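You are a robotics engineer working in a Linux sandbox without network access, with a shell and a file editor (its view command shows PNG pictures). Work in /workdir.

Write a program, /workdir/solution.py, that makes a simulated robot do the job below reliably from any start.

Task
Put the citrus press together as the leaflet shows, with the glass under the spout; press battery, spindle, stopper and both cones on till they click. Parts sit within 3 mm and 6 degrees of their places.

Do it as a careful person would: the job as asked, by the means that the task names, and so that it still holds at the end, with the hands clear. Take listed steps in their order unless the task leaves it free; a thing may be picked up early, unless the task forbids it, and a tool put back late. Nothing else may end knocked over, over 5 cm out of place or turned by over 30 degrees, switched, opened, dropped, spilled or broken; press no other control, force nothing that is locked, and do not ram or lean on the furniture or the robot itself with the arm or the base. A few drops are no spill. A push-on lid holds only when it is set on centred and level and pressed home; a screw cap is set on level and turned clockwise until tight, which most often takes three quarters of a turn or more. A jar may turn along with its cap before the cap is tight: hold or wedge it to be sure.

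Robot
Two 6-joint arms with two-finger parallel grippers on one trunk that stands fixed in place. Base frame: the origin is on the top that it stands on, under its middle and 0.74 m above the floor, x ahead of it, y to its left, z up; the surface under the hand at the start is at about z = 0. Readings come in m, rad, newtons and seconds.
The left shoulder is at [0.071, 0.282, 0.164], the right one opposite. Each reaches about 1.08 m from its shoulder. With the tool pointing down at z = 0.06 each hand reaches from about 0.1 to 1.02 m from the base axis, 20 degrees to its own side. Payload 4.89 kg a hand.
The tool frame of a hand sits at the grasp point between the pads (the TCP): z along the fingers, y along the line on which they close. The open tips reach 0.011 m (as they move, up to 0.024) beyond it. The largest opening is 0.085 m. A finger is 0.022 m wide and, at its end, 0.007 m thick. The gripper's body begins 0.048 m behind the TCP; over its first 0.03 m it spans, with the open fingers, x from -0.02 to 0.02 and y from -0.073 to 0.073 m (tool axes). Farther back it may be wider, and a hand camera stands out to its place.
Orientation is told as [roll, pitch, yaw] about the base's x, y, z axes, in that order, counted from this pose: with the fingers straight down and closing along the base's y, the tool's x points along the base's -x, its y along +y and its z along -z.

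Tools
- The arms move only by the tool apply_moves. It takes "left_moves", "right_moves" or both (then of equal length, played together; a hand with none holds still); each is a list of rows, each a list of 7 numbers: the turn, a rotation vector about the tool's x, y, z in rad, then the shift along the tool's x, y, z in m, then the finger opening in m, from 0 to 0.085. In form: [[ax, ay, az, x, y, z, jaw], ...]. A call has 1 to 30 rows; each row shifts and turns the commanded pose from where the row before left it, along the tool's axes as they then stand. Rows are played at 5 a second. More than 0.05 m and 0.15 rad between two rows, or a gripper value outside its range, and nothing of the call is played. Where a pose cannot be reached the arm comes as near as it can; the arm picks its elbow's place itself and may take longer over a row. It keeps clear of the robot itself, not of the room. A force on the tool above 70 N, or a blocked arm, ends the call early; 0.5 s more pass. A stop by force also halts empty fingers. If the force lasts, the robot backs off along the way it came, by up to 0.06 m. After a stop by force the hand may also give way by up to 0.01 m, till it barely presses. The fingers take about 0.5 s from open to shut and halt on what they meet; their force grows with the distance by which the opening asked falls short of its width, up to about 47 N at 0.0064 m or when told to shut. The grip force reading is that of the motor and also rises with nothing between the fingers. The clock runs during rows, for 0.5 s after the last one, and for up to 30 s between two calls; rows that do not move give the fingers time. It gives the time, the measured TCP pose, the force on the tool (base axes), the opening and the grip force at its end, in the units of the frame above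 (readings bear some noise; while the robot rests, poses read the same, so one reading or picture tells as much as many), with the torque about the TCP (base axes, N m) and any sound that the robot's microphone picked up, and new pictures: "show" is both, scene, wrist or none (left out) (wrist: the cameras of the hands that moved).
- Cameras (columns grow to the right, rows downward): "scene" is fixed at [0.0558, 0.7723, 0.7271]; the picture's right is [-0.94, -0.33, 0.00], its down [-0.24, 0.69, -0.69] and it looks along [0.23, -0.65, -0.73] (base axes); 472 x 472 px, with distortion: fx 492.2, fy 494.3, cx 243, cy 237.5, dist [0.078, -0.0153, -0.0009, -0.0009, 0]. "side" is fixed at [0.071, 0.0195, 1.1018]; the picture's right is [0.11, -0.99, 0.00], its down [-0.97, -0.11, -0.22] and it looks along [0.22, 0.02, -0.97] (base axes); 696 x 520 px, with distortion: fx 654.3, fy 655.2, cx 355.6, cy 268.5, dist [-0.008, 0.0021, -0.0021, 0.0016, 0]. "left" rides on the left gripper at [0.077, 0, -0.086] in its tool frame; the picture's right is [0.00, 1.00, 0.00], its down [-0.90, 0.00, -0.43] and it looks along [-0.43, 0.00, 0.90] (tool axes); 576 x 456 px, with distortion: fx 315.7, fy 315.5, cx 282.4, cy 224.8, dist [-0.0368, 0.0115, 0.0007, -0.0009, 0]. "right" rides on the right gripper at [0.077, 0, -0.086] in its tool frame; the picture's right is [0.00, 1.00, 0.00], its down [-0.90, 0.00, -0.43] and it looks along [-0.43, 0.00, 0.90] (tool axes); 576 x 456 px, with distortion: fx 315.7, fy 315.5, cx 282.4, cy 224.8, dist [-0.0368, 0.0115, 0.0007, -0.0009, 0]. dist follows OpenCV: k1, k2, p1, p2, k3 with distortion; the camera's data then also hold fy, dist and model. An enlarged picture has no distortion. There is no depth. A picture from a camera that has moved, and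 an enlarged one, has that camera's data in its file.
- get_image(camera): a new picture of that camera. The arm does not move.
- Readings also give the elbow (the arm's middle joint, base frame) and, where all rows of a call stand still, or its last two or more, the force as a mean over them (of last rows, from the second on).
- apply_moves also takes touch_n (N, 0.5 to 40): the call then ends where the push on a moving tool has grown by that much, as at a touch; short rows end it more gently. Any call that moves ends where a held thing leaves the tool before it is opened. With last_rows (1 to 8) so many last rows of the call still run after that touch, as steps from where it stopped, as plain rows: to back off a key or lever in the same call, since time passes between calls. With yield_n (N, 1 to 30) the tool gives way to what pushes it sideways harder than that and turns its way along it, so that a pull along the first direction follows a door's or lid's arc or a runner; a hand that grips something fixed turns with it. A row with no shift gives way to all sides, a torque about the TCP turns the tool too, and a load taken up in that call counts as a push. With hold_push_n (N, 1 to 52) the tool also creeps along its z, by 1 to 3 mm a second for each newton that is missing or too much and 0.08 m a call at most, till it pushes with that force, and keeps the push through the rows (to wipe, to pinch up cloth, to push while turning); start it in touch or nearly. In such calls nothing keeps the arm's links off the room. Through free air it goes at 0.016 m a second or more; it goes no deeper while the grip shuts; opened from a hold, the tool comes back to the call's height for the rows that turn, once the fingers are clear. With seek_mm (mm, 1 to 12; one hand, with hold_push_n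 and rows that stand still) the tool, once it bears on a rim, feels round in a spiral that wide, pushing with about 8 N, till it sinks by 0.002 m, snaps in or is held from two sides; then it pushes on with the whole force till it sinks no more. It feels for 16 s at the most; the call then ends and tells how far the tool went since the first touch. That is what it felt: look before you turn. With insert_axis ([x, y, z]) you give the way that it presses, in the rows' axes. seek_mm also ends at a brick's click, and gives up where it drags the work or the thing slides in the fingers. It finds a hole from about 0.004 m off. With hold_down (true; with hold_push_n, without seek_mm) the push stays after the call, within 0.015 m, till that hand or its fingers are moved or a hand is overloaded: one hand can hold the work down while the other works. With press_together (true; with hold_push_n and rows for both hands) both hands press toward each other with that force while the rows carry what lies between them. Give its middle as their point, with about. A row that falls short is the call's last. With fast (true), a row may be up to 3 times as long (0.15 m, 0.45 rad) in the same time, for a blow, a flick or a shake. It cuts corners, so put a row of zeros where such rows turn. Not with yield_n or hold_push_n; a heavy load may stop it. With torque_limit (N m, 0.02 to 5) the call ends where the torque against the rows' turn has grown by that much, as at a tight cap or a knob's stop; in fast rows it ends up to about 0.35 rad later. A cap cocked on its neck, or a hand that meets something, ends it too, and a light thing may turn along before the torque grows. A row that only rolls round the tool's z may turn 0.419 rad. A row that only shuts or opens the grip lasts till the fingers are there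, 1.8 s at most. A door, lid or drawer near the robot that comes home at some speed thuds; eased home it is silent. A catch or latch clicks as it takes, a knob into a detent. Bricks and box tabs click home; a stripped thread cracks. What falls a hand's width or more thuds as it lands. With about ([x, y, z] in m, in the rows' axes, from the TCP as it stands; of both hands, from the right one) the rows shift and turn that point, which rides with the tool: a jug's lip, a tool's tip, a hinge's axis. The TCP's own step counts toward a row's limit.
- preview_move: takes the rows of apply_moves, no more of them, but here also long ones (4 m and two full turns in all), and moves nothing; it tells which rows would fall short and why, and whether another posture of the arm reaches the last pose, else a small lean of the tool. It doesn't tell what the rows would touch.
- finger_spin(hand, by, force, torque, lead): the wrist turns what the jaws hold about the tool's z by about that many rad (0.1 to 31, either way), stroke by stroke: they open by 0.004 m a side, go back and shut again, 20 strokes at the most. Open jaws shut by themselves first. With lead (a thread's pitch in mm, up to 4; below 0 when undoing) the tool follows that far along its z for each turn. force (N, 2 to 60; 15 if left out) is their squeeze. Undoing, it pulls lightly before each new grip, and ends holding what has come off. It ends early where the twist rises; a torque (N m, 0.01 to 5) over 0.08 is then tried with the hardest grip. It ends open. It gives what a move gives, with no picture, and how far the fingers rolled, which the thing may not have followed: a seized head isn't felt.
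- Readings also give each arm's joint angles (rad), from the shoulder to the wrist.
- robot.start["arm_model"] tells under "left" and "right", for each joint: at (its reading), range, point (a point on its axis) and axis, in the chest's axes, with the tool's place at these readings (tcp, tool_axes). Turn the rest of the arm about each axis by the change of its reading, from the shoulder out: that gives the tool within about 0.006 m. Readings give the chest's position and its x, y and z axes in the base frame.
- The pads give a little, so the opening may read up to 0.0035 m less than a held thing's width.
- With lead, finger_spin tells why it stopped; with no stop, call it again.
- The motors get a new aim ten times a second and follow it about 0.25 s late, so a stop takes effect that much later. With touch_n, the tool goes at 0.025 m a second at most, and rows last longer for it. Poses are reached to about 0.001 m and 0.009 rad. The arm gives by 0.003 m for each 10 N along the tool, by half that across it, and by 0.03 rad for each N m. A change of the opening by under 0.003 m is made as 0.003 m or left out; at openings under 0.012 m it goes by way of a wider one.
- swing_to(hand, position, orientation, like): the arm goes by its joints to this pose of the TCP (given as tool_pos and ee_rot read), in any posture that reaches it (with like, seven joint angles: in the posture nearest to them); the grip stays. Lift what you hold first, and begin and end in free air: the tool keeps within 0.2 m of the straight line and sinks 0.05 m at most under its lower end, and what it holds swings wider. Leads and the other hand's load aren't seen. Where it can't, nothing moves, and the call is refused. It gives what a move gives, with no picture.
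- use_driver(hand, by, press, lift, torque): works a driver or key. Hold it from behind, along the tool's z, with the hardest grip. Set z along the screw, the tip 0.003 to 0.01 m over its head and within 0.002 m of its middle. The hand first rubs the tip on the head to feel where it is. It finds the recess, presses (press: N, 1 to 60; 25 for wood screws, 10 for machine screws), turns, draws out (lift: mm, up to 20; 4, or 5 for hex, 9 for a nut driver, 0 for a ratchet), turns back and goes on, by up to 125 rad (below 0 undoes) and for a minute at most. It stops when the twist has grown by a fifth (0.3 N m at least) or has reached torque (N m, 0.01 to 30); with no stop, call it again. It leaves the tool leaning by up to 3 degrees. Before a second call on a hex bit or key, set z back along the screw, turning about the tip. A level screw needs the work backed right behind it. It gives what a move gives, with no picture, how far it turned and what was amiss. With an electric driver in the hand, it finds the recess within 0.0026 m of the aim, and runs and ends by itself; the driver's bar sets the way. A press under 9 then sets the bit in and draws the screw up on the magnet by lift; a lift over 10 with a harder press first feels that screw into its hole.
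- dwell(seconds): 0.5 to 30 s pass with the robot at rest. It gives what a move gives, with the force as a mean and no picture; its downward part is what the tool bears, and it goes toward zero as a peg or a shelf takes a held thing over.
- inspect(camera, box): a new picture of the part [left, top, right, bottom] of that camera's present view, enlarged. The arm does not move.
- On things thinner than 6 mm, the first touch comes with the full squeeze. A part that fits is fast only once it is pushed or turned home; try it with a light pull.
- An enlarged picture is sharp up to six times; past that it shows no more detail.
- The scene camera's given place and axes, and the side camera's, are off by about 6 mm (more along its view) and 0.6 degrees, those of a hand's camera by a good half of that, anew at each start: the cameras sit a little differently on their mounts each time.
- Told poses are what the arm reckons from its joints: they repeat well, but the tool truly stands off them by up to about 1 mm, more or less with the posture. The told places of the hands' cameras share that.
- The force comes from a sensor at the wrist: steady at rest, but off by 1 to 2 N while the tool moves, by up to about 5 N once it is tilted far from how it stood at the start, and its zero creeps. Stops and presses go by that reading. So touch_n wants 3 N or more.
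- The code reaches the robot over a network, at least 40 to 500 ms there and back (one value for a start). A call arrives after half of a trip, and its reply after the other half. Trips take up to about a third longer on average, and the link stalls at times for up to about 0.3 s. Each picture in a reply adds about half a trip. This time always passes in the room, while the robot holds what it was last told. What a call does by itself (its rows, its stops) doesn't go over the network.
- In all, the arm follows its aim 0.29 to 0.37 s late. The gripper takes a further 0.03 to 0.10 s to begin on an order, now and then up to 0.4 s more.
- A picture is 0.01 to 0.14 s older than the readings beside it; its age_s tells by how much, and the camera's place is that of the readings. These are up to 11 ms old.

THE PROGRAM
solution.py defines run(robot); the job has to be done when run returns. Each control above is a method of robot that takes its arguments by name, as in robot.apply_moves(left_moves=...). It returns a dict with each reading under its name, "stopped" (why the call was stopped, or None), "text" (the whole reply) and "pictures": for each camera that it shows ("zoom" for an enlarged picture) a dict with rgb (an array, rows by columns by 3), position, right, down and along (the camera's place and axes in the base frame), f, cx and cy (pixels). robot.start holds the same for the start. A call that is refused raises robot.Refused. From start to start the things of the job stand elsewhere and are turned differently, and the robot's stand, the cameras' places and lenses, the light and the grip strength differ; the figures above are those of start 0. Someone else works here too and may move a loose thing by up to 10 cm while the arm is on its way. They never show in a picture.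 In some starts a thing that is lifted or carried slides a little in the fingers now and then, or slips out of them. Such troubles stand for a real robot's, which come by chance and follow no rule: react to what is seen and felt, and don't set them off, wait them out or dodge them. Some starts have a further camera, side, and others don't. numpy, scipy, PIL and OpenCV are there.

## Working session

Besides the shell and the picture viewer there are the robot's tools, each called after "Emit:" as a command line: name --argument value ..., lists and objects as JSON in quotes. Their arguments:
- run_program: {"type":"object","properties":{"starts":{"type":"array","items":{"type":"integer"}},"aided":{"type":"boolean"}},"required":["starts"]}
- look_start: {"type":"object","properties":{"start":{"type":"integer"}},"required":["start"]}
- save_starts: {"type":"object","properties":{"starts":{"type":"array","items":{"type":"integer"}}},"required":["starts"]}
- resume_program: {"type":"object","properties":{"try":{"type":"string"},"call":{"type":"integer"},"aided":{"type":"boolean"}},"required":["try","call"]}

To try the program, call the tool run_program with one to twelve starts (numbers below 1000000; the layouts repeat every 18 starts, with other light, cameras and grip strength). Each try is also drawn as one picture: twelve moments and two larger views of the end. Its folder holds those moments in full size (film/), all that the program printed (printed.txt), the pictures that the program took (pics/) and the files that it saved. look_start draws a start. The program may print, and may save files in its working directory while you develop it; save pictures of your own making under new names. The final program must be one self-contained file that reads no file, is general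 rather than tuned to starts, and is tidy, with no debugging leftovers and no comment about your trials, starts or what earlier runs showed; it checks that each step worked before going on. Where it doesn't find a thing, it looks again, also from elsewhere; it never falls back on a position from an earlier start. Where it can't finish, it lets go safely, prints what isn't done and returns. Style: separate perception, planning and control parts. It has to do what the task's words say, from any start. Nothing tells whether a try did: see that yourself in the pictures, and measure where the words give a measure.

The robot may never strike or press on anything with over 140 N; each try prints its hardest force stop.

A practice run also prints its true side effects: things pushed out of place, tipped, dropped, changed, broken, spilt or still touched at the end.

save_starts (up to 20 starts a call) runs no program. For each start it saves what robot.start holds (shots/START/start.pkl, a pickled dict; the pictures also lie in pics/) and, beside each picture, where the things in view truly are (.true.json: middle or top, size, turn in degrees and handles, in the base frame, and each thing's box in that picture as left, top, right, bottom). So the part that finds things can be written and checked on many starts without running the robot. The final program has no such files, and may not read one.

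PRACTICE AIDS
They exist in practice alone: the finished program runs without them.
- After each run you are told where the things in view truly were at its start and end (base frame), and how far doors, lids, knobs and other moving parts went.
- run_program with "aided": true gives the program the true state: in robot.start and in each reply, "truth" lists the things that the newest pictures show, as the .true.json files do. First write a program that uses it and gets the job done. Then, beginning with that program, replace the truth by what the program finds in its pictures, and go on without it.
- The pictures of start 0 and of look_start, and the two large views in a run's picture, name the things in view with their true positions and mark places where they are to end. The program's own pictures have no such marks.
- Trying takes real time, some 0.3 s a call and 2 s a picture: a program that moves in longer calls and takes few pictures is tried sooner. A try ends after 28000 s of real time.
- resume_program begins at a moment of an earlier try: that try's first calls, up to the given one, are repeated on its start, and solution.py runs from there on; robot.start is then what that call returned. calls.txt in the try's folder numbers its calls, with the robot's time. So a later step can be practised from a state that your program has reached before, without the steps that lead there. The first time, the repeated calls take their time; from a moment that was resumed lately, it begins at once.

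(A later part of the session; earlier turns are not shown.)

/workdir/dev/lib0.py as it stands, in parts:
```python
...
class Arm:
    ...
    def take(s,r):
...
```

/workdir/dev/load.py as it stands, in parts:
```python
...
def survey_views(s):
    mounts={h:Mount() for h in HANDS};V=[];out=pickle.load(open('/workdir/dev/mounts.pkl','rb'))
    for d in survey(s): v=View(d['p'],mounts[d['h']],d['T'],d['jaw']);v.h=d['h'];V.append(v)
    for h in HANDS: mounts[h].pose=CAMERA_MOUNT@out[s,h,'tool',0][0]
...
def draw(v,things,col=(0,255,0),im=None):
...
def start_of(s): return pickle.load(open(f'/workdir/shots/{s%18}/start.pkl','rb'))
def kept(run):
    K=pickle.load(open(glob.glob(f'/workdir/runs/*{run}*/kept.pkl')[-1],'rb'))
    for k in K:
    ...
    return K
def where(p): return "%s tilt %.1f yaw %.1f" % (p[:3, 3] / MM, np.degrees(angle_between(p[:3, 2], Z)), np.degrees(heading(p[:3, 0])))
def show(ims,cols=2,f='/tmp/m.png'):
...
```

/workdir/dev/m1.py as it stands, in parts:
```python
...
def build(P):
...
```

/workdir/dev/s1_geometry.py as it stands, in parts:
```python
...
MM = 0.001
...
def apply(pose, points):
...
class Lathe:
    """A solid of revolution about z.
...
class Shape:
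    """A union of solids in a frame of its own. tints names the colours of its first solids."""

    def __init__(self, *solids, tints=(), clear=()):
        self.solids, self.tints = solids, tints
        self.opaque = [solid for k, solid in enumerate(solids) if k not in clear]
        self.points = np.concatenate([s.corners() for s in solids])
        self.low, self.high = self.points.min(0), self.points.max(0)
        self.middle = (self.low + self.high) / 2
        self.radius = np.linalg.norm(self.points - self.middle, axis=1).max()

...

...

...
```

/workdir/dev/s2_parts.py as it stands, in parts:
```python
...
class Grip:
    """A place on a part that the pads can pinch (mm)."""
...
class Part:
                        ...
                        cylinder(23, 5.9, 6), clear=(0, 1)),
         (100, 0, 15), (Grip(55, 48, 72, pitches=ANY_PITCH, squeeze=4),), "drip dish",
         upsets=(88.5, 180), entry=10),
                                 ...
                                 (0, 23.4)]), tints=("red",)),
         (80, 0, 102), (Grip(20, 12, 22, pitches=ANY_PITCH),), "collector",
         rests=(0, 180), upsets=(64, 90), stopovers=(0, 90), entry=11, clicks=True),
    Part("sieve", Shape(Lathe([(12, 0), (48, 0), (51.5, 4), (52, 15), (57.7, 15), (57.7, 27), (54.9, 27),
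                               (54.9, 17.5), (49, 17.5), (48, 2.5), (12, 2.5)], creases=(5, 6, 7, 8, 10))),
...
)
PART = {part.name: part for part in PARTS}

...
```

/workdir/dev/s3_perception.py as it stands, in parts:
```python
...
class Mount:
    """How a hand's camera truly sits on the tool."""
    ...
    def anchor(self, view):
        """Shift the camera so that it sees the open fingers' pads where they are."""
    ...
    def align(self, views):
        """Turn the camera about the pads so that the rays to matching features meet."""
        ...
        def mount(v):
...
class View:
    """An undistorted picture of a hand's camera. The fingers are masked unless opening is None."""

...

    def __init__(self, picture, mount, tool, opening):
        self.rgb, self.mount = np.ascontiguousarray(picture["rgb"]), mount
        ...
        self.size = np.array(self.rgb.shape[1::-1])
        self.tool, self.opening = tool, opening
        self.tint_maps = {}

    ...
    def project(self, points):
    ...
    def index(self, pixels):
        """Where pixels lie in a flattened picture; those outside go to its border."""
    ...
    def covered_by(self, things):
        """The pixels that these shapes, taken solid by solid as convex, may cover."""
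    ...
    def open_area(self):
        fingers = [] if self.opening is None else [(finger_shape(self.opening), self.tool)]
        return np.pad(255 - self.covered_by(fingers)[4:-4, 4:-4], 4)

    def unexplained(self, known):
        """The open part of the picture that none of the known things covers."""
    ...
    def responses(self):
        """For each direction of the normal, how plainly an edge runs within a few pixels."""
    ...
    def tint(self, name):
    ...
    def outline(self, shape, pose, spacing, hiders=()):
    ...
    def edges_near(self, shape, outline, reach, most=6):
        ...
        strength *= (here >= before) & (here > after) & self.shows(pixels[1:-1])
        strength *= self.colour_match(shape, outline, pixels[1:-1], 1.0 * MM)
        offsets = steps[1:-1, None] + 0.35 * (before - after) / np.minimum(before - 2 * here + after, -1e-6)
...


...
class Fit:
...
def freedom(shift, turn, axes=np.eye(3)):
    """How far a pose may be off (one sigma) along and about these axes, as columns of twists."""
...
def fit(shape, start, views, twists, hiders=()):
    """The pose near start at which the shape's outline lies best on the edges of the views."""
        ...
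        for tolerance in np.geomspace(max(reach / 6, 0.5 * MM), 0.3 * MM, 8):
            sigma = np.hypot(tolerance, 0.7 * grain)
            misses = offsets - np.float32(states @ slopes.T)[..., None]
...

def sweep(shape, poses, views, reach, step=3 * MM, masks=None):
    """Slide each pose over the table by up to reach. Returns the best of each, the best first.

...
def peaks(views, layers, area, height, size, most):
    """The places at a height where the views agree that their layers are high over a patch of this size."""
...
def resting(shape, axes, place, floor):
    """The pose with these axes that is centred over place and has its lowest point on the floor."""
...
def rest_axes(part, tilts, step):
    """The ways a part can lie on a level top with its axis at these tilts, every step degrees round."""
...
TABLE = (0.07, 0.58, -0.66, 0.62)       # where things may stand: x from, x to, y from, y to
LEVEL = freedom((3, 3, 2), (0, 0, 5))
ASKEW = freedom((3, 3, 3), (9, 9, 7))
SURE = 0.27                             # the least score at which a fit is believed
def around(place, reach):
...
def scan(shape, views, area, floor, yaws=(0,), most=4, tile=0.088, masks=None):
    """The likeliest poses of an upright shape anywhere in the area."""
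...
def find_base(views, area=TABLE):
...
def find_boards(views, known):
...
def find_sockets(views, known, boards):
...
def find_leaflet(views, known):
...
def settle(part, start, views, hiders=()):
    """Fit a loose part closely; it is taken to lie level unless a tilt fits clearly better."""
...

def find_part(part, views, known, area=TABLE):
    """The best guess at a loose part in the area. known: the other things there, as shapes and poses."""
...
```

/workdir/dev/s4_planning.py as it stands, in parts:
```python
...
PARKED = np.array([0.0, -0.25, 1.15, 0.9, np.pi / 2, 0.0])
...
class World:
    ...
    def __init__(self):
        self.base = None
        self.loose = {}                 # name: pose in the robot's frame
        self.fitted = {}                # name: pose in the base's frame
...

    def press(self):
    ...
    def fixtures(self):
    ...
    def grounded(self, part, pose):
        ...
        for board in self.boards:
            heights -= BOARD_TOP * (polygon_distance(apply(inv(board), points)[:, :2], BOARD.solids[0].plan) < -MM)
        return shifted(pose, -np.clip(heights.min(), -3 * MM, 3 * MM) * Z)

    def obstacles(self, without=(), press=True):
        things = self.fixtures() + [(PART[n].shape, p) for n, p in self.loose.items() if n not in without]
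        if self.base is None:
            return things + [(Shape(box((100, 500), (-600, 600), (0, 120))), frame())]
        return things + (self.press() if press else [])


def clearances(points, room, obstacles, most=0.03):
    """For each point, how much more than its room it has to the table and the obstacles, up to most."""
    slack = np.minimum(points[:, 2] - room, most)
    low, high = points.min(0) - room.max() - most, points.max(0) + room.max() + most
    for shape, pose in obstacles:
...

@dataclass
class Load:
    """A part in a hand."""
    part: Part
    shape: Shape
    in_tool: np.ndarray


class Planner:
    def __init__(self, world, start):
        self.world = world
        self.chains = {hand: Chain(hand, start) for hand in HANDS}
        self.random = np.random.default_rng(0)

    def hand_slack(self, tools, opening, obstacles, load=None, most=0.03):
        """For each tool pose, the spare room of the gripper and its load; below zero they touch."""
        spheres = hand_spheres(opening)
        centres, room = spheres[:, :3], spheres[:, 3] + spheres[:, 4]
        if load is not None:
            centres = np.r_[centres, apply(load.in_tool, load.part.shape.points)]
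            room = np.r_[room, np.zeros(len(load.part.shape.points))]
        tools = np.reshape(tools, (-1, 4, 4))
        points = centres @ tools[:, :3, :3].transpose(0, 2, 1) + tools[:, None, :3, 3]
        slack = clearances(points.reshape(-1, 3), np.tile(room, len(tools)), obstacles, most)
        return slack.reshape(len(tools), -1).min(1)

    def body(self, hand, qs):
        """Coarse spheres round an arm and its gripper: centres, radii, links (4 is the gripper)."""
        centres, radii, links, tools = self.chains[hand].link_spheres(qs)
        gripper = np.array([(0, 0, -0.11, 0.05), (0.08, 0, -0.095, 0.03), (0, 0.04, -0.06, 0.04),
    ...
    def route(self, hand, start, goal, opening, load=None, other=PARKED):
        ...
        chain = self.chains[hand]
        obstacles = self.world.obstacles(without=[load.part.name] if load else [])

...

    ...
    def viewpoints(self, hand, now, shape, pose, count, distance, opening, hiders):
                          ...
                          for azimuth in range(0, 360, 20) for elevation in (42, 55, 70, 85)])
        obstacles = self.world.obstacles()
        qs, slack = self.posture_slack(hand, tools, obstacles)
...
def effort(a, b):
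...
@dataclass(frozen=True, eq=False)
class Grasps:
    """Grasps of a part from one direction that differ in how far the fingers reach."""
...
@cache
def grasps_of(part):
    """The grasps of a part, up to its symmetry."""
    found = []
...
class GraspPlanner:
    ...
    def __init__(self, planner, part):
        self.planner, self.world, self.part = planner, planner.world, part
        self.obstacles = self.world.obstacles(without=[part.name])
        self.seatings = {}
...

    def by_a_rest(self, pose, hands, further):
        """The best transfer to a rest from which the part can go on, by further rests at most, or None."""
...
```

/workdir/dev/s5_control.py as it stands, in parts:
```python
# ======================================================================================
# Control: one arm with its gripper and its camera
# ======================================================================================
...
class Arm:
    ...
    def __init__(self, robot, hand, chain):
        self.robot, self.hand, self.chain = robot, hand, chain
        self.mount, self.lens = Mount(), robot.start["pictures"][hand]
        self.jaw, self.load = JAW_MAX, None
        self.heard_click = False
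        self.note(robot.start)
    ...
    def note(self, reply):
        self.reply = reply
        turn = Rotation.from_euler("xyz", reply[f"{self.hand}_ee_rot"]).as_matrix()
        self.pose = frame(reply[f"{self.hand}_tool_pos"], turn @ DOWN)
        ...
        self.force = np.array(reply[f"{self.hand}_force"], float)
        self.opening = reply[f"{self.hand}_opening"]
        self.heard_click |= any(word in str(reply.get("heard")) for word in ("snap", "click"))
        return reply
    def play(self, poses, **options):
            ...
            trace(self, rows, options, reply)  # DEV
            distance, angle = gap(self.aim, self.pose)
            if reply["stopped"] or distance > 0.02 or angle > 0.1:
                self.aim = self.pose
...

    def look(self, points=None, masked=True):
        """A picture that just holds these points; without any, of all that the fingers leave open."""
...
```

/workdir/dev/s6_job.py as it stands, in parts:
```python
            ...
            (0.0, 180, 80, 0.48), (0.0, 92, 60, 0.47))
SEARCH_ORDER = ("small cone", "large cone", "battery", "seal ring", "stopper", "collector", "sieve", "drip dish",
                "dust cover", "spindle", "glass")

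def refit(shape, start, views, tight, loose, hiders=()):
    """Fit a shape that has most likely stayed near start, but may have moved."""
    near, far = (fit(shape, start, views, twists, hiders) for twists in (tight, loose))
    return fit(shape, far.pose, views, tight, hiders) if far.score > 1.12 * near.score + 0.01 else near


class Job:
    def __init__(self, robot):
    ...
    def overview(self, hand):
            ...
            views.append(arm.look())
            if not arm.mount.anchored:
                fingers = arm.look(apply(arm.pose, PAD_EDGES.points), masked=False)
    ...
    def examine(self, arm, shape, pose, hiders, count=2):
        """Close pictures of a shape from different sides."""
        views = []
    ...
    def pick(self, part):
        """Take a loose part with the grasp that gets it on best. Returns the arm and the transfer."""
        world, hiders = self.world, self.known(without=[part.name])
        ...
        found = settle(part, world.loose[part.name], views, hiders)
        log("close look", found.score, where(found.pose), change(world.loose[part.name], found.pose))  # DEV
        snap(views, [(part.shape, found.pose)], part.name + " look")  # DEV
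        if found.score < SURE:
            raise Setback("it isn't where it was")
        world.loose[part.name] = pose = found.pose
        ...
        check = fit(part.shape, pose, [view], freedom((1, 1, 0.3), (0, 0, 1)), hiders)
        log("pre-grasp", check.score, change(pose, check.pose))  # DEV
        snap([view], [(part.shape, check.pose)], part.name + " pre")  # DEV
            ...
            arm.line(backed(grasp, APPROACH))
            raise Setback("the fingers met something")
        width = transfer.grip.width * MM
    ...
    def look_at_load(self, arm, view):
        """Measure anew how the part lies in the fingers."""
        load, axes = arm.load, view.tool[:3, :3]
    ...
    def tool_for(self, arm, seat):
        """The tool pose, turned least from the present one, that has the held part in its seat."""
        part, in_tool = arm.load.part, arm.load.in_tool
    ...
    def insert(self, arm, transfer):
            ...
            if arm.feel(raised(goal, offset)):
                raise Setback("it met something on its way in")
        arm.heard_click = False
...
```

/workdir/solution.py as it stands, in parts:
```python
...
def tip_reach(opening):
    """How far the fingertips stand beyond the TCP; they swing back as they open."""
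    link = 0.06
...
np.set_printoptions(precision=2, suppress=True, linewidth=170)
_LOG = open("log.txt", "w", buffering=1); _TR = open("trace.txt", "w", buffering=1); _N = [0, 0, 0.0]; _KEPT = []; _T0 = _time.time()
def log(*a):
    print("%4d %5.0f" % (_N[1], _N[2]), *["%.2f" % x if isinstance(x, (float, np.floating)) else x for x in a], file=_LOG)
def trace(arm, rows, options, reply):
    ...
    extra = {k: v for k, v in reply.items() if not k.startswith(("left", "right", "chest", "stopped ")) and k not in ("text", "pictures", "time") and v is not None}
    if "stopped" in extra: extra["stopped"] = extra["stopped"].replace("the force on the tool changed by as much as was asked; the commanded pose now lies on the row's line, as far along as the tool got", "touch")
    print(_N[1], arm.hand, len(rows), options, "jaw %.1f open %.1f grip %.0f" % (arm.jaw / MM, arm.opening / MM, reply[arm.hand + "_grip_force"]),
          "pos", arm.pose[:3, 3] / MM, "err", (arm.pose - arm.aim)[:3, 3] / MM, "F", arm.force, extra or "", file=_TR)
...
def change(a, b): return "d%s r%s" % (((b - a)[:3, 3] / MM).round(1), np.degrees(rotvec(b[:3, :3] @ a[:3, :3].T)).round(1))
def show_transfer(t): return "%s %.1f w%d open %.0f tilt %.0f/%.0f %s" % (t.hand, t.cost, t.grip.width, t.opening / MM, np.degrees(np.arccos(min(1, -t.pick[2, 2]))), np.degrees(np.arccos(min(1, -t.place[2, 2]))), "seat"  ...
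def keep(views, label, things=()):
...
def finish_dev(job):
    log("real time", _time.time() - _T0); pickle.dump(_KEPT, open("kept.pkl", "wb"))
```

View /tmp/m.png

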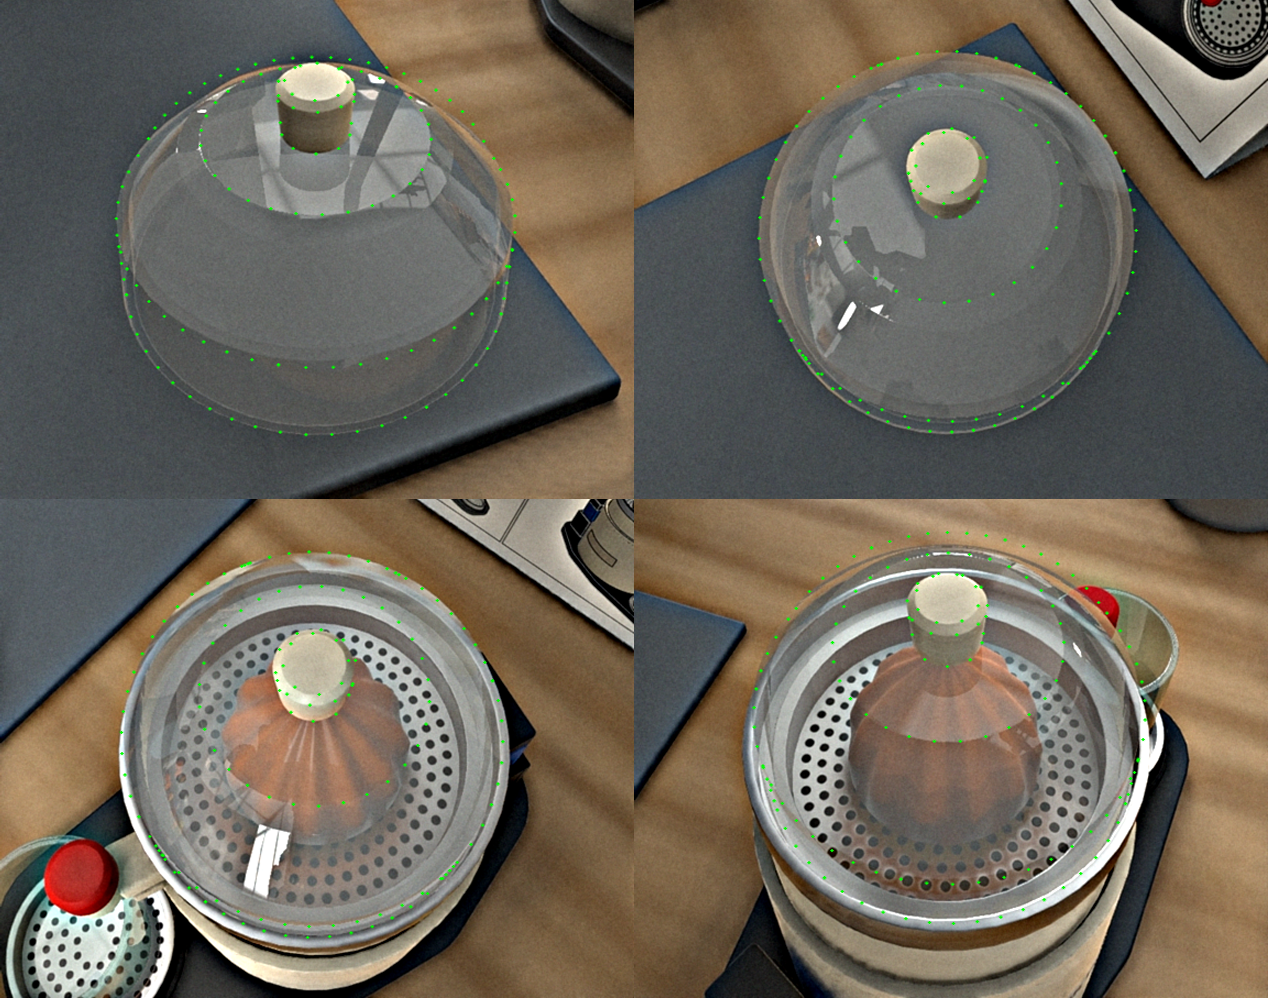

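```bash
cd /workdir/dev; python3 - <<'E'
import re
s=open('s2_parts.py').read()
old=s[s.index('    Part("sieve"'):s.index('PART = {part')]
new='''    Part("sieve", Shape(Lathe([(12, 0), (49, 0), (50, 1), (50, 14), (57.7, 14), (57.7, 27), (54.9, 27),
                               (54.9, 17), (47, 17), (47, 3), (12, 3)], creases=(5, 6, 7, 8, 10))),
         (0, 0, 120), (Grip(3.5, 19, 27, wall=56.3),), "collector", entry=14),
    Part("small cone", Shape(Lathe([(0, 0), (25.9, 0), (25.9, 2.3), (21, 2.3), (20.7, 12), (16.5, 22.4),
                                    (10.3, 30), (2, 37), (0, 37)], creases=(2,)), tints=("yellow",)),
         (0, 0, 126), (Grip(42, 4, 14),), entry=24, clicks=True),
    Part("large cone", Shape(Lathe([(0, 0), (28.8, 0), (28.6, 9), (26.7, 18.5), (21.8, 28), (14, 38.5), (2, 48),
                                    (0, 48)]), tints=("orange",)),
         (0, 0, 129), (Grip(57, 2.5, 12),), entry=34, clicks=True),
    Part("dust cover", Shape(Lathe([(0, 0), (53.8, 0), (53.8, 24.2), (43, 36), (30, 46), (0, 46)], creases=(2, 4)),
                             Lathe([(0, 46), (9, 46), (10, 60), (8, 62), (0, 62)], creases=(2,)), clear=(0,)),
         (0, 0, 137), (Grip(20, 49, 60),), "sieve", entry=10),
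)
'''
s=s.replace(old,new).replace('(80, 0, 102)','(80, 0, 103)').replace('squeeze=4),), "drip dish",','squeeze=4),),').replace('entry=11, clicks','entry=10, clicks')
open('s2_parts.py','w').write(s)
E
cat > /tmp/a.py <<'E'
from load import *
K=kept('013')
for i,k in enumerate(K):
    for n,T in k['things']:
        if n in ('sieve','dust cover','large cone') and n in k['label']:
            f=fit(PART[n].shape,T,k['views'],freedom((1.5,1.5,2),(1,1,1)));print(k['label'],round(f.score,2),f.count,where(f.pose))
E
./r /tmp/a.py; ./r t.py 18 19 20 22 29 31 2>&1 | tail -20
```

```text
sieve look 0.76 707 [399.52 304.91   9.02] tilt 0.1 yaw -0.0
sieve pre 0.8 267 [399.91 305.4    9.26] tilt 0.1 yaw -0.0
sieve hover 0.61 219 [317.07 -82.25 182.78] tilt 0.4 yaw -40.8
sieve hover 0.66 221 [317.07 -84.11 145.94] tilt 0.3 yaw -41.3
sieve seated 0.72 695 [317.97 -84.74 121.23] tilt 0.3 yaw 157.7
large cone look 0.56 157 [ 208.48 -265.26    7.36] tilt 13.0 yaw 0.0
large cone pre 0.34 72 [ 209.96 -264.71    3.54] tilt 12.7 yaw 0.1
large cone hover 0.38 58 [316.02 -85.28 211.77] tilt 0.8 yaw 6.2
large cone hover 0.23 57 [317.01 -84.92 173.96] tilt 0.5 yaw 6.2
large cone seated 0.17 159 [316.44 -85.06 129.64] tilt 0.6 yaw 156.7
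dust cover look 0.55 351 [ 401.05 -291.17    8.9 ] tilt 0.2 yaw 0.0
dust cover pre 0.63 147 [ 402.38 -291.32    8.36] tilt 0.2 yaw -0.1
dust cover hover 0.45 120 [317.37 -87.54 193.93] tilt 3.8 yaw 39.4
dust cover hover 0.47 121 [317.15 -83.94 155.85] tilt 1.6 yaw 39.5
dust cover seated 0.46 358 [315.48 -84.43 138.  ] tilt 0.1 yaw 157.7
18 base 0.62 [-0.51  0.73  0.69] -0.1 boards [array([ 0., -0.]), array([0., 0.])] leaflet [-2.  0.  4.] t9.1
   sma 0.57 lar 0.55 bat 0.57 sea 0.57 sto 0.73 col 0.73 sie 0.69 dri 0.63 dus 0.41 S 2 spi 0.41 gla 0.51 t28
19 base 0.60 [ 0.03 -0.18  0.03] -0.4 boards [array([ 0., -0.]), array([0., 0.])] leaflet [-2.  0.  5.] t8.5
   sma 0.60 lar 0.50 bat 0.53 sea 0.60 sto 0.72 col 0.72 sie 0.72 dri 0.63 dus 0.36 S 2 spi 0.30 gla 0.51 t31
20 base 0.59 [-0.28 -0.21  1.31] 0.2 boards [array([ 0., -1.]), array([ 0., -1.])] leaflet [-2.  0.  6.] t8.9
   sma 0.70 lar 0.54 bat 0.58 sea 0.61 sto 0.78 col 0.72 sie 0.66 dri 0.62 dus 0.42 S 2 spi 0.32 gla 0.45 t33
22 base 0.56 [0.27 0.33 0.63] 0.1 boards [array([ 0., -0.]), array([ 0., -0.])] leaflet [-1. -0.  4.] t9.5
   sma 0.65 lar 0.59 bat 0.57 sea 0.58 sto 0.77 col 0.72 sie 0.68 dri 0.55 dus 0.46 S 2 spi 0.30 gla 0.31 t42
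29 base 0.57 [ 0.26  0.06 -0.08] -0.7 boards [array([0., 0.]), array([-1., -0.])] leaflet [-0. -0.  2.] t7.9
   sma 0.54 lar 0.45 bat 0.45 sea 0.65 sto 0.66 col 0.70 sie 0.66 dri 0.63 dus 0.43 S 2 spi 0.30 gla 0.44 t31
31 base 0.51 [-0.69  0.19  0.62] -0.1 boards [array([-1., -0.]), array([0., 0.])] leaflet [-2.  2.  4.] t8.3
   sma 0.61 lar 0.42 bat 0.42 sea 0.44 sto 0.38 col 0.61 sie 0.62 dri 0.62 dus 0.40 S 2 spi 0.28 gla 0.48 t32
```

```bash
cd /workdir/dev; cat > /tmp/a.py <<'E'
from load import *
K=kept('013')
ims=[]
for i in (49,51,52):
    T=dict(K[i]['things'])['large cone']
    v=K[i]['views'][0];ims+=[draw(v,[(PART['large cone'].shape,T)]),np.uint8(255*np.dstack([v.tint('orange'),v.tint('yellow'),v.tint('red')]))]
    l,r,b=v.colours;px=v.project(apply(T,[[0.015,0,0.036],[-0.015,0,0.036],[0,0.024,0.022],[0,-0.024,0.022]]))[0].astype(int)
    print([(round(float(r[y,x]),2),round(float(b[y,x]),2)) for x,y in px if y<456])
show([ims[k] for k in (0,2,4,1,3,5)],3)
E
./r /tmp/a.py
```

```text
[(0.57, -1.08), (0.58, -1.52), (0.58, -1.37), (0.57, -0.95)]
[(0.34, -0.29), (0.48, -0.59), (0.59, -1.12), (0.55, -0.98)]
[(0.56, -1.34), (0.55, -1.04), (0.55, -1.1), (0.51, -0.67)]
```

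View /tmp/m.png

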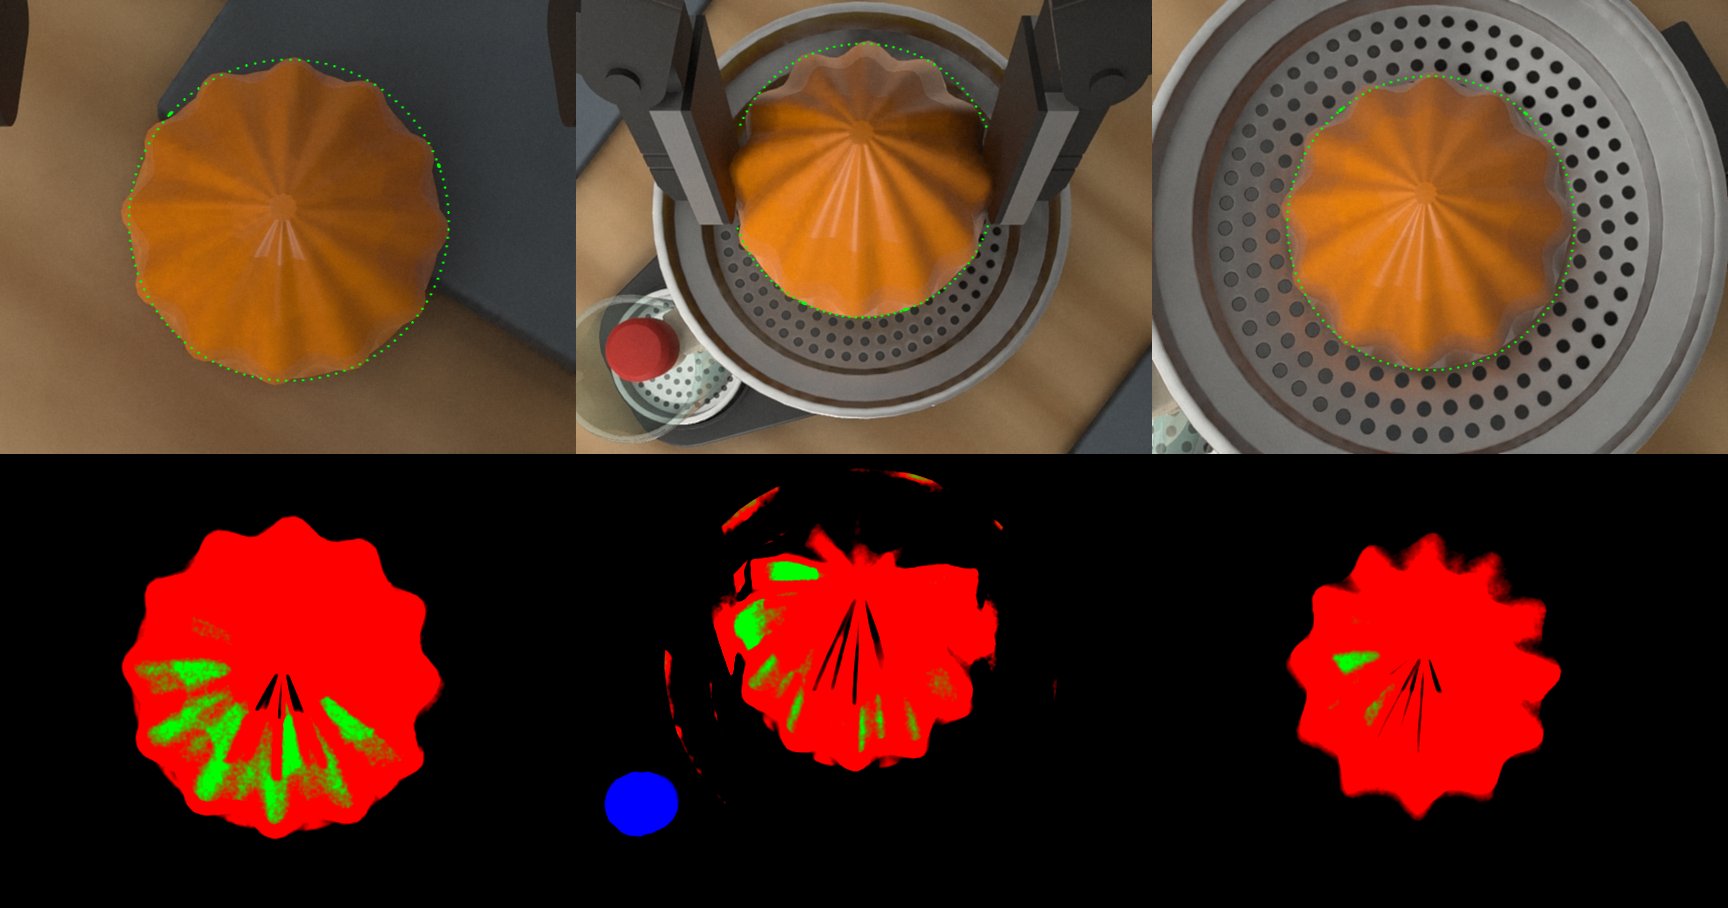

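```bash
cd /workdir/dev; python3 - <<'E'
s=open('s1_geometry.py').read()
s=s.replace('''    """A union of solids in a frame of its own. tints names the colours of its first solids."""

    def __init__(self, *solids, tints=(), clear=()):
        self.solids, self.tints = solids, tints
''','''    """A union of solids in a frame of its own.

    tints: the colours of its first solids. clear: the solids that hide nothing. flutes: how far
    its true outline wavers about theirs (mm).
    """

    def __init__(self, *solids, tints=(), clear=(), flutes=0.0):
        self.solids, self.tints, self.flutes = solids, tints, flutes * MM
''')
open('s1_geometry.py','w').write(s)
s=open('s2_parts.py').read()
s=s.replace('tints=("orange",)),','tints=("orange",), flutes=0.8),').replace('tints=("yellow",)),','tints=("yellow",), flutes=0.2),')
open('s2_parts.py','w').write(s)
s=open('s3_perception.py').read()
s=s.replace("pixels[1:-1], 1.0 * MM)","pixels[1:-1], MM + 3 * shape.flutes)").replace("sigma = np.hypot(tolerance, 0.7 * grain)","sigma = np.hypot(math.hypot(tolerance, shape.flutes), 0.7 * grain)")
open('s3_perception.py','w').write(s)
E
cat > /tmp/a.py <<'E'
from load import *
K=kept('013')
for i,k in enumerate(K):
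    for n,T in k['things']:
        if 'cone' in n and n in k['label']:
            f=fit(PART[n].shape,T,k['views'],freedom((1.5,1.5,.5),(1,1,1)));print(k['label'],round(f.score,2),f.count,where(f.pose))
E
./r /tmp/a.py
```

```text
small cone look 0.67 257 [ 304.78 -242.31    9.63] tilt 0.3 yaw 0.0
small cone pre 0.69 130 [ 304.79 -241.9     9.68] tilt 0.2 yaw 0.0
small cone hover 0.58 83 [317.26 -83.78 200.4 ] tilt 1.7 yaw 29.3
small cone hover 0.65 86 [317.21 -84.23 163.19] tilt 7.1 yaw 29.1
small cone seated 0.53 275 [316.18 -84.75 127.53] tilt 0.6 yaw 157.3
large cone look 0.74 158 [ 208.53 -265.39    7.3 ] tilt 12.5 yaw 0.0
large cone pre 0.48 71 [ 208.99 -264.97    7.33] tilt 12.6 yaw 0.1
large cone hover 0.53 57 [315.95 -85.25 212.12] tilt 0.7 yaw 6.2
large cone hover 0.51 57 [316.98 -84.7  174.22] tilt 0.5 yaw 6.2
large cone seated 0.37 161 [316.37 -84.94 129.79] tilt 0.7 yaw 156.7
```

```bash
cd /workdir; head -5 runs/013_start29/calls.txt | cut -c1-200; tail -2 runs/013_start29/calls.txt | cut -c1-200; cat dev/x1.py
```

```text
1 1.5 s apply_moves
2 3.0 s apply_moves
3 5.2 s apply_moves
4 7.1 s apply_moves
5 9.0 s apply_moves
366 727.7 s apply_moves
367 727.9 s inspect

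def run(robot):
    arm = harness(robot, "right")
    arm.jaw = 0.030
    arm.play([arm.aim] * 2, hold_push_n=30, seek_mm=4, insert_axis=(arm.aim[:3, :3].T @ -Z).tolist())
    log(arm.reply["text"])
    arm.aim = arm.pose
    arm.play([arm.aim] * 2)
    arm.play([shifted(arm.aim, 0.001 * Z)] * 2)
```

```bash
cd /workdir/dev; mkdir -p old; cp s*_*.py old/; python3 - <<'E'
s=open('s4_planning.py').read()

s=s.replace('''            heights -= BOARD_TOP * (polygon_distance(apply(inv(board), points)[:, :2], BOARD.solids[0].plan) < -MM)
        return shifted(pose, -np.clip(heights.min(), -3 * MM, 3 * MM) * Z)

    def obstacles(self, without=(), press=True):
        things = self.fixtures() + [(PART[n].shape, p) for n, p in self.loose.items() if n not in without]
        if self.base is None:
            return things + [(Shape(box((100, 500), (-600, 600), (0, 120))), frame())]
        return things + (self.press() if press else [])
''','''            heights -= BOARD_TOP * (polygon_distance(apply(inv(board), points)[:, :2], BOARD.solids[0].plan) < -MM)
        return shifted(pose, -np.clip(heights.min(), -3 * MM, 3 * MM) * Z) if heights.min() < 6 * MM else pose

    def obstacles(self, without=None):
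        """All that is in the way, but for one loose part."""
        things = self.fixtures() + [(PART[n].shape, p) for n, p in self.loose.items() if PART[n] is not without]
        return things + (self.press() or [(Shape(box((100, 500), (-600, 600), (0, 120))), frame())])

    def hiders(self, without=None):
        """What has been found and may hide things, but for one shape."""
        things = [(PART[name].shape, pose) for name, pose in self.loose.items()] + self.press()
        things += [(SOCKET, pose) for pose in self.sockets] + [(LEAFLET, self.leaflet)]
        return [(shape, pose) for shape, pose in things if shape is not without and pose is not None]
''')
s=s.replace('''@dataclass
class Load:
    """A part in a hand."""
    part: Part
    shape: Shape
    in_tool: np.ndarray

''','''@dataclass
class Transfer:
    """A way for one hand to take a part and bring it to its seat, or to a rest on the table."""
    cost: float
    hand: str
    grip: Grip
    opening: float
    pick: np.ndarray                    # tool poses
    place: np.ndarray
    rest: np.ndarray = None             # the part's pose there, unless it goes to its seat


@dataclass
class Load:
    """A part in a hand."""
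    part: Part
    shape: Shape
    in_tool: np.ndarray
    transfer: Transfer
    planned: np.ndarray                 # how it lay in the tool for that transfer; None once that is void

    @property
    def as_planned(self):
        if self.planned is None:
            return False
        shift = np.linalg.norm(apply(self.in_tool, self.shape.middle) - apply(self.planned, self.shape.middle))
        return shift < 3 * MM and angle_between(self.in_tool[:3, 2], self.planned[:3, 2]) < math.radians(6)

''')
a=s.index('@dataclass\nclass Transfer',s.index('class Grasps'));b=s.index('@cache\ndef grasps_of')
s=s[:a]+s[b:]
s=s.replace("obstacles = self.world.obstacles(without=[load.part.name] if load else [])","obstacles = self.world.obstacles()")
s=s.replace("self.world.obstacles(without=[part.name])","self.world.obstacles(without=part)")
a=s.index('    def by_a_rest')
s=s[:a]+'''    def takes(self, pose, hands):
        """The ways to take the part, the cheapest first."""
        takes = [(hand, grasps, *self.picks(hand, pose, grasps)) for grasps in grasps_of(self.part) for hand in hands]
        return sorted((take for take in takes if np.isfinite(take[2].min())), key=lambda take: take[2].min())

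    def by_a_rest(self, takes, near, further):
        """The best transfer to a rest from which the part can go on, by further rests at most, or None."""
        best, limit = None, np.inf
        for spot in self.free_spots(near) if takes else ():
            for axes in rest_axes(self.part, self.part.stopovers, 45):
                rest = resting(self.part.shape, axes, spot, spot[2])
                onward = self.to_seat(rest, limit=limit - takes[0][2].min())
                leave = self.to_rest(takes, rest, limit - onward.cost if onward else np.inf) if onward or further else None
                if leave and not onward and not best:
                    onward = self.by_a_rest(self.takes(rest, HANDS), spot, further - 1)
                if leave and onward:
                    best, limit = leave, leave.cost + onward.cost
                    best.cost = limit
            if best:
                return best
        return None

    def plan(self, pose, hands=HANDS):
        """The next transfer for the part as it lies now, or None."""
        level = self.world.grounded(self.part, pose)
        transfer = self.to_seat(level, hands)
        if transfer is None:
            takes = self.takes(level, hands)
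            transfer = self.by_a_rest(takes, level[:3, 3], 0) or self.by_a_rest(takes, level[:3, 3], 1)
        if transfer:
            transfer.pick = shifted(transfer.pick, pose[:3, 3] - level[:3, 3])
        return transfer

    def onward(self, load, seat_allowed):
        """A new transfer for a part as it lies in the hand, or None."""
        old, in_tool = load.transfer, load.in_tool
        if self.part.turns_over and in_tool[2, 2] > 0:
            in_tool = in_tool @ frame(self.part.height * Z, DOWN)
        grasps = Grasps(old.grip, inv(in_tool)[None], np.zeros(1))
        if seat_allowed:
            costs, places = self.seating(old.hand, grasps)
            if np.isfinite(costs[0]):
                return Transfer(costs[0], old.hand, old.grip, old.opening, old.pick, places[0])
        takes = [(old.hand, grasps, grasps.costs, [old.pick], [old.opening])]
        return self.by_a_rest(takes, old.pick[:3, 3], 0) or self.by_a_rest(takes, old.pick[:3, 3], 1)

    def pressing(self, top):
        """The hand and the tool pose that have the shut fingertips just over a point, or None."""
        tools = []
        for lean, yaw in product((0, 15, -15, 30, -30), range(0, 360, 15)):
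            axes = rot(math.radians(yaw) * Z) @ DOWN @ rot(math.radians(lean) * Y)
            tip = np.array([7 * MM * np.sign(axes[2, 0]) * -bool(lean), 3.5 * MM, tip_reach(0)])
            tools.append(frame(top + 5 * MM * Z - axes @ tip, axes))
        tools = np.array(tools)
        costs = np.array([self.rate(hand, tools[None], [(0 * Z, 0, 0.0), (APPROACH * Z, 0, 0.0)])[0] for hand in HANDS])
        costs += 20 * (1 + tools[:, 2, 2])
        hand, k = np.unravel_index(costs.argmin(), costs.shape)
        return (HANDS[hand], tools[k]) if np.isfinite(costs.min()) else None
'''
open('s4_planning.py','w').write(s)

s=open('s3_perception.py').read()
s=s.replace('''    """An undistorted picture of a hand's camera. The fingers are masked unless opening is None."""''','''    """An undistorted picture of a hand's camera. masked: what rides with the tool and hides the view."""''')
s=s.replace("def __init__(self, picture, mount, tool, opening):","def __init__(self, picture, mount, tool, masked):").replace("self.tool, self.opening = tool, opening","self.tool, self.masked = tool, masked")
s=s.replace('''        fingers = [] if self.opening is None else [(finger_shape(self.opening), self.tool)]
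        return np.pad(255 - self.covered_by(fingers)[4:-4, 4:-4], 4)''','''        return np.pad(255 - self.covered_by(self.masked)[4:-4, 4:-4], 4)''')
s=s.replace('''def sweep(shape''','''def refit(shape, start, views, tight, loose, hiders=()):
    """Fit a shape that has most likely stayed near start, but may have moved."""
    near, far = (fit(shape, start, views, twists, hiders) for twists in (tight, loose))
    return fit(shape, far.pose, views, tight, hiders) if far.score > 1.2 * near.score + 0.02 else near


def sweep(shape''')
a=s.index('def find_part')
s=s[:a]+'''def find_part(part, views, known, area=TABLE, floor=6 * MM):
    """The best guess at a loose part that lies on a floor in the area. known: the other things there."""
    shape, masks = part.shape, None
    if shape.tints:
        layers = [view.tint(shape.tints[0]) * (view.covered_by([k for k in known if k[0] is LEAFLET]) == 0)
                  for view in views]
    else:
        masks = [view.unexplained(known if floor < BOARD_TOP else []) for view in views]
        layers = [np.float32(view.responses.max(0) / 255) ** 3 * mask for view, mask in zip(views, masks)]
    places = peaks(views, layers, area, floor + min(part.height / 2, 12 * MM), 0.02, 3 if shape.tints else 8)
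    if not shape.tints and part.rests[0] == 0:
        places = [f.pose[:3, 3] for f in scan(shape, views, area, floor, masks=masks)] + places

    def plausible(pose):
        middles = [view.index(view.project(apply(pose, shape.middle))[0]) for view in views]
        in_the_open = masks is None or any(mask.flat[middle] for mask, middle in zip(masks, middles))
        return in_the_open and abs(apply(pose, shape.points)[:, 2].min() - floor) < 11 * MM

    best = Fit(frame(), 0.0)
    for tilts, step, tried in ((part.rests, 15, places[:4 if part.rests[0] == 0 else None]),
                               (part.upsets + (15, 22), 30, places)):
        starts = []
        for place in tried:
            for tilt in tilts:
                poses = [resting(shape, axes, place, floor) for axes in rest_axes(part, [tilt], step)]
                starts += sweep(shape, poses, views, 15 * MM if step == 15 else 33 * MM, masks=masks)[:2]
        starts = sorted((f for f in starts if plausible(f.pose)), key=lambda f: -f.score)
        for start in starts[:5]:
            if start.score > 0.6 * starts[0].score:
                found = settle(part, start.pose, views, known)
                if found.score > best.score and plausible(found.pose):
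                    best = found
        if best.score > 1.25 * SURE:
            break
    return best


def misplacement(part, pose):
    """How far a part at a pose in the base's frame is off its seat: sideways, upward, and by what angle."""
    if part.turns_over and pose[2, 2] < 0:
        pose = pose @ frame(part.height * Z, DOWN)
    offset = apply(pose, part.height / 2 * Z) - part.height / 2 * Z - np.array(part.seat) * MM
    span = 2 * np.pi / max(part.symmetry, 1)
    twist = abs((heading(pose[:3, 0]) + span / 2) % span - span / 2) if part.symmetry else 0.0
    return math.hypot(*offset[:2]), offset[2], math.degrees(math.hypot(angle_between(pose[:3, 2], Z), twist))
'''
open('s3_perception.py','w').write(s)

s=open('s5_control.py').read()
s=s.replace('''        self.opening = reply[f"{self.hand}_opening"]
''','''        self.opening, self.squeeze = reply[f"{self.hand}_opening"], reply[f"{self.hand}_grip_force"]
''')
s=s.replace('''        self.reply = reply
''','')
s=s.replace('''            distance, angle = gap(self.aim, self.pose)
            if reply["stopped"] or''','''            if "left the tool" in str(reply["stopped"]):
                self.load = None
            distance, angle = gap(self.aim, self.pose)
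            if reply["stopped"] or''')
a=s.index('    def look(')
s=s[:a]+'''    def grips(self, grip):
        """Whether the fingers bear on something as wide as this grip."""
        return self.squeeze > 6 and self.opening > 1.5 * MM and abs(self.opening - grip.width * MM) < 4.5 * MM

    def picture(self, low, high, masked):
        """An enlarged picture that holds the pixels from low to high."""
        span = self.picture_size * max(((high - low) / self.picture_size).max(), 0.25)
        corner = np.clip((low + high - span) / 2, 0, self.picture_size - span)
        reply = self.robot.inspect(camera=self.hand, box=[int(v) for v in (*corner, *(corner + span))])
        return View(reply["pictures"]["zoom"], self.mount, self.pose, masked)

    def look_wide(self):
        """A picture of all that the fingers leave open."""
        self.rest()
        masked = [(finger_shape(self.opening), self.pose)]
        if self.load:
            masked.append((self.load.shape, self.pose @ self.load.in_tool))
        return self.picture(self.picture_size * [0.16, 0], self.picture_size * [0.83, 0.667], masked)

    def look(self, points, fingers_masked=True):
        """A picture that just holds these points."""
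        self.rest()
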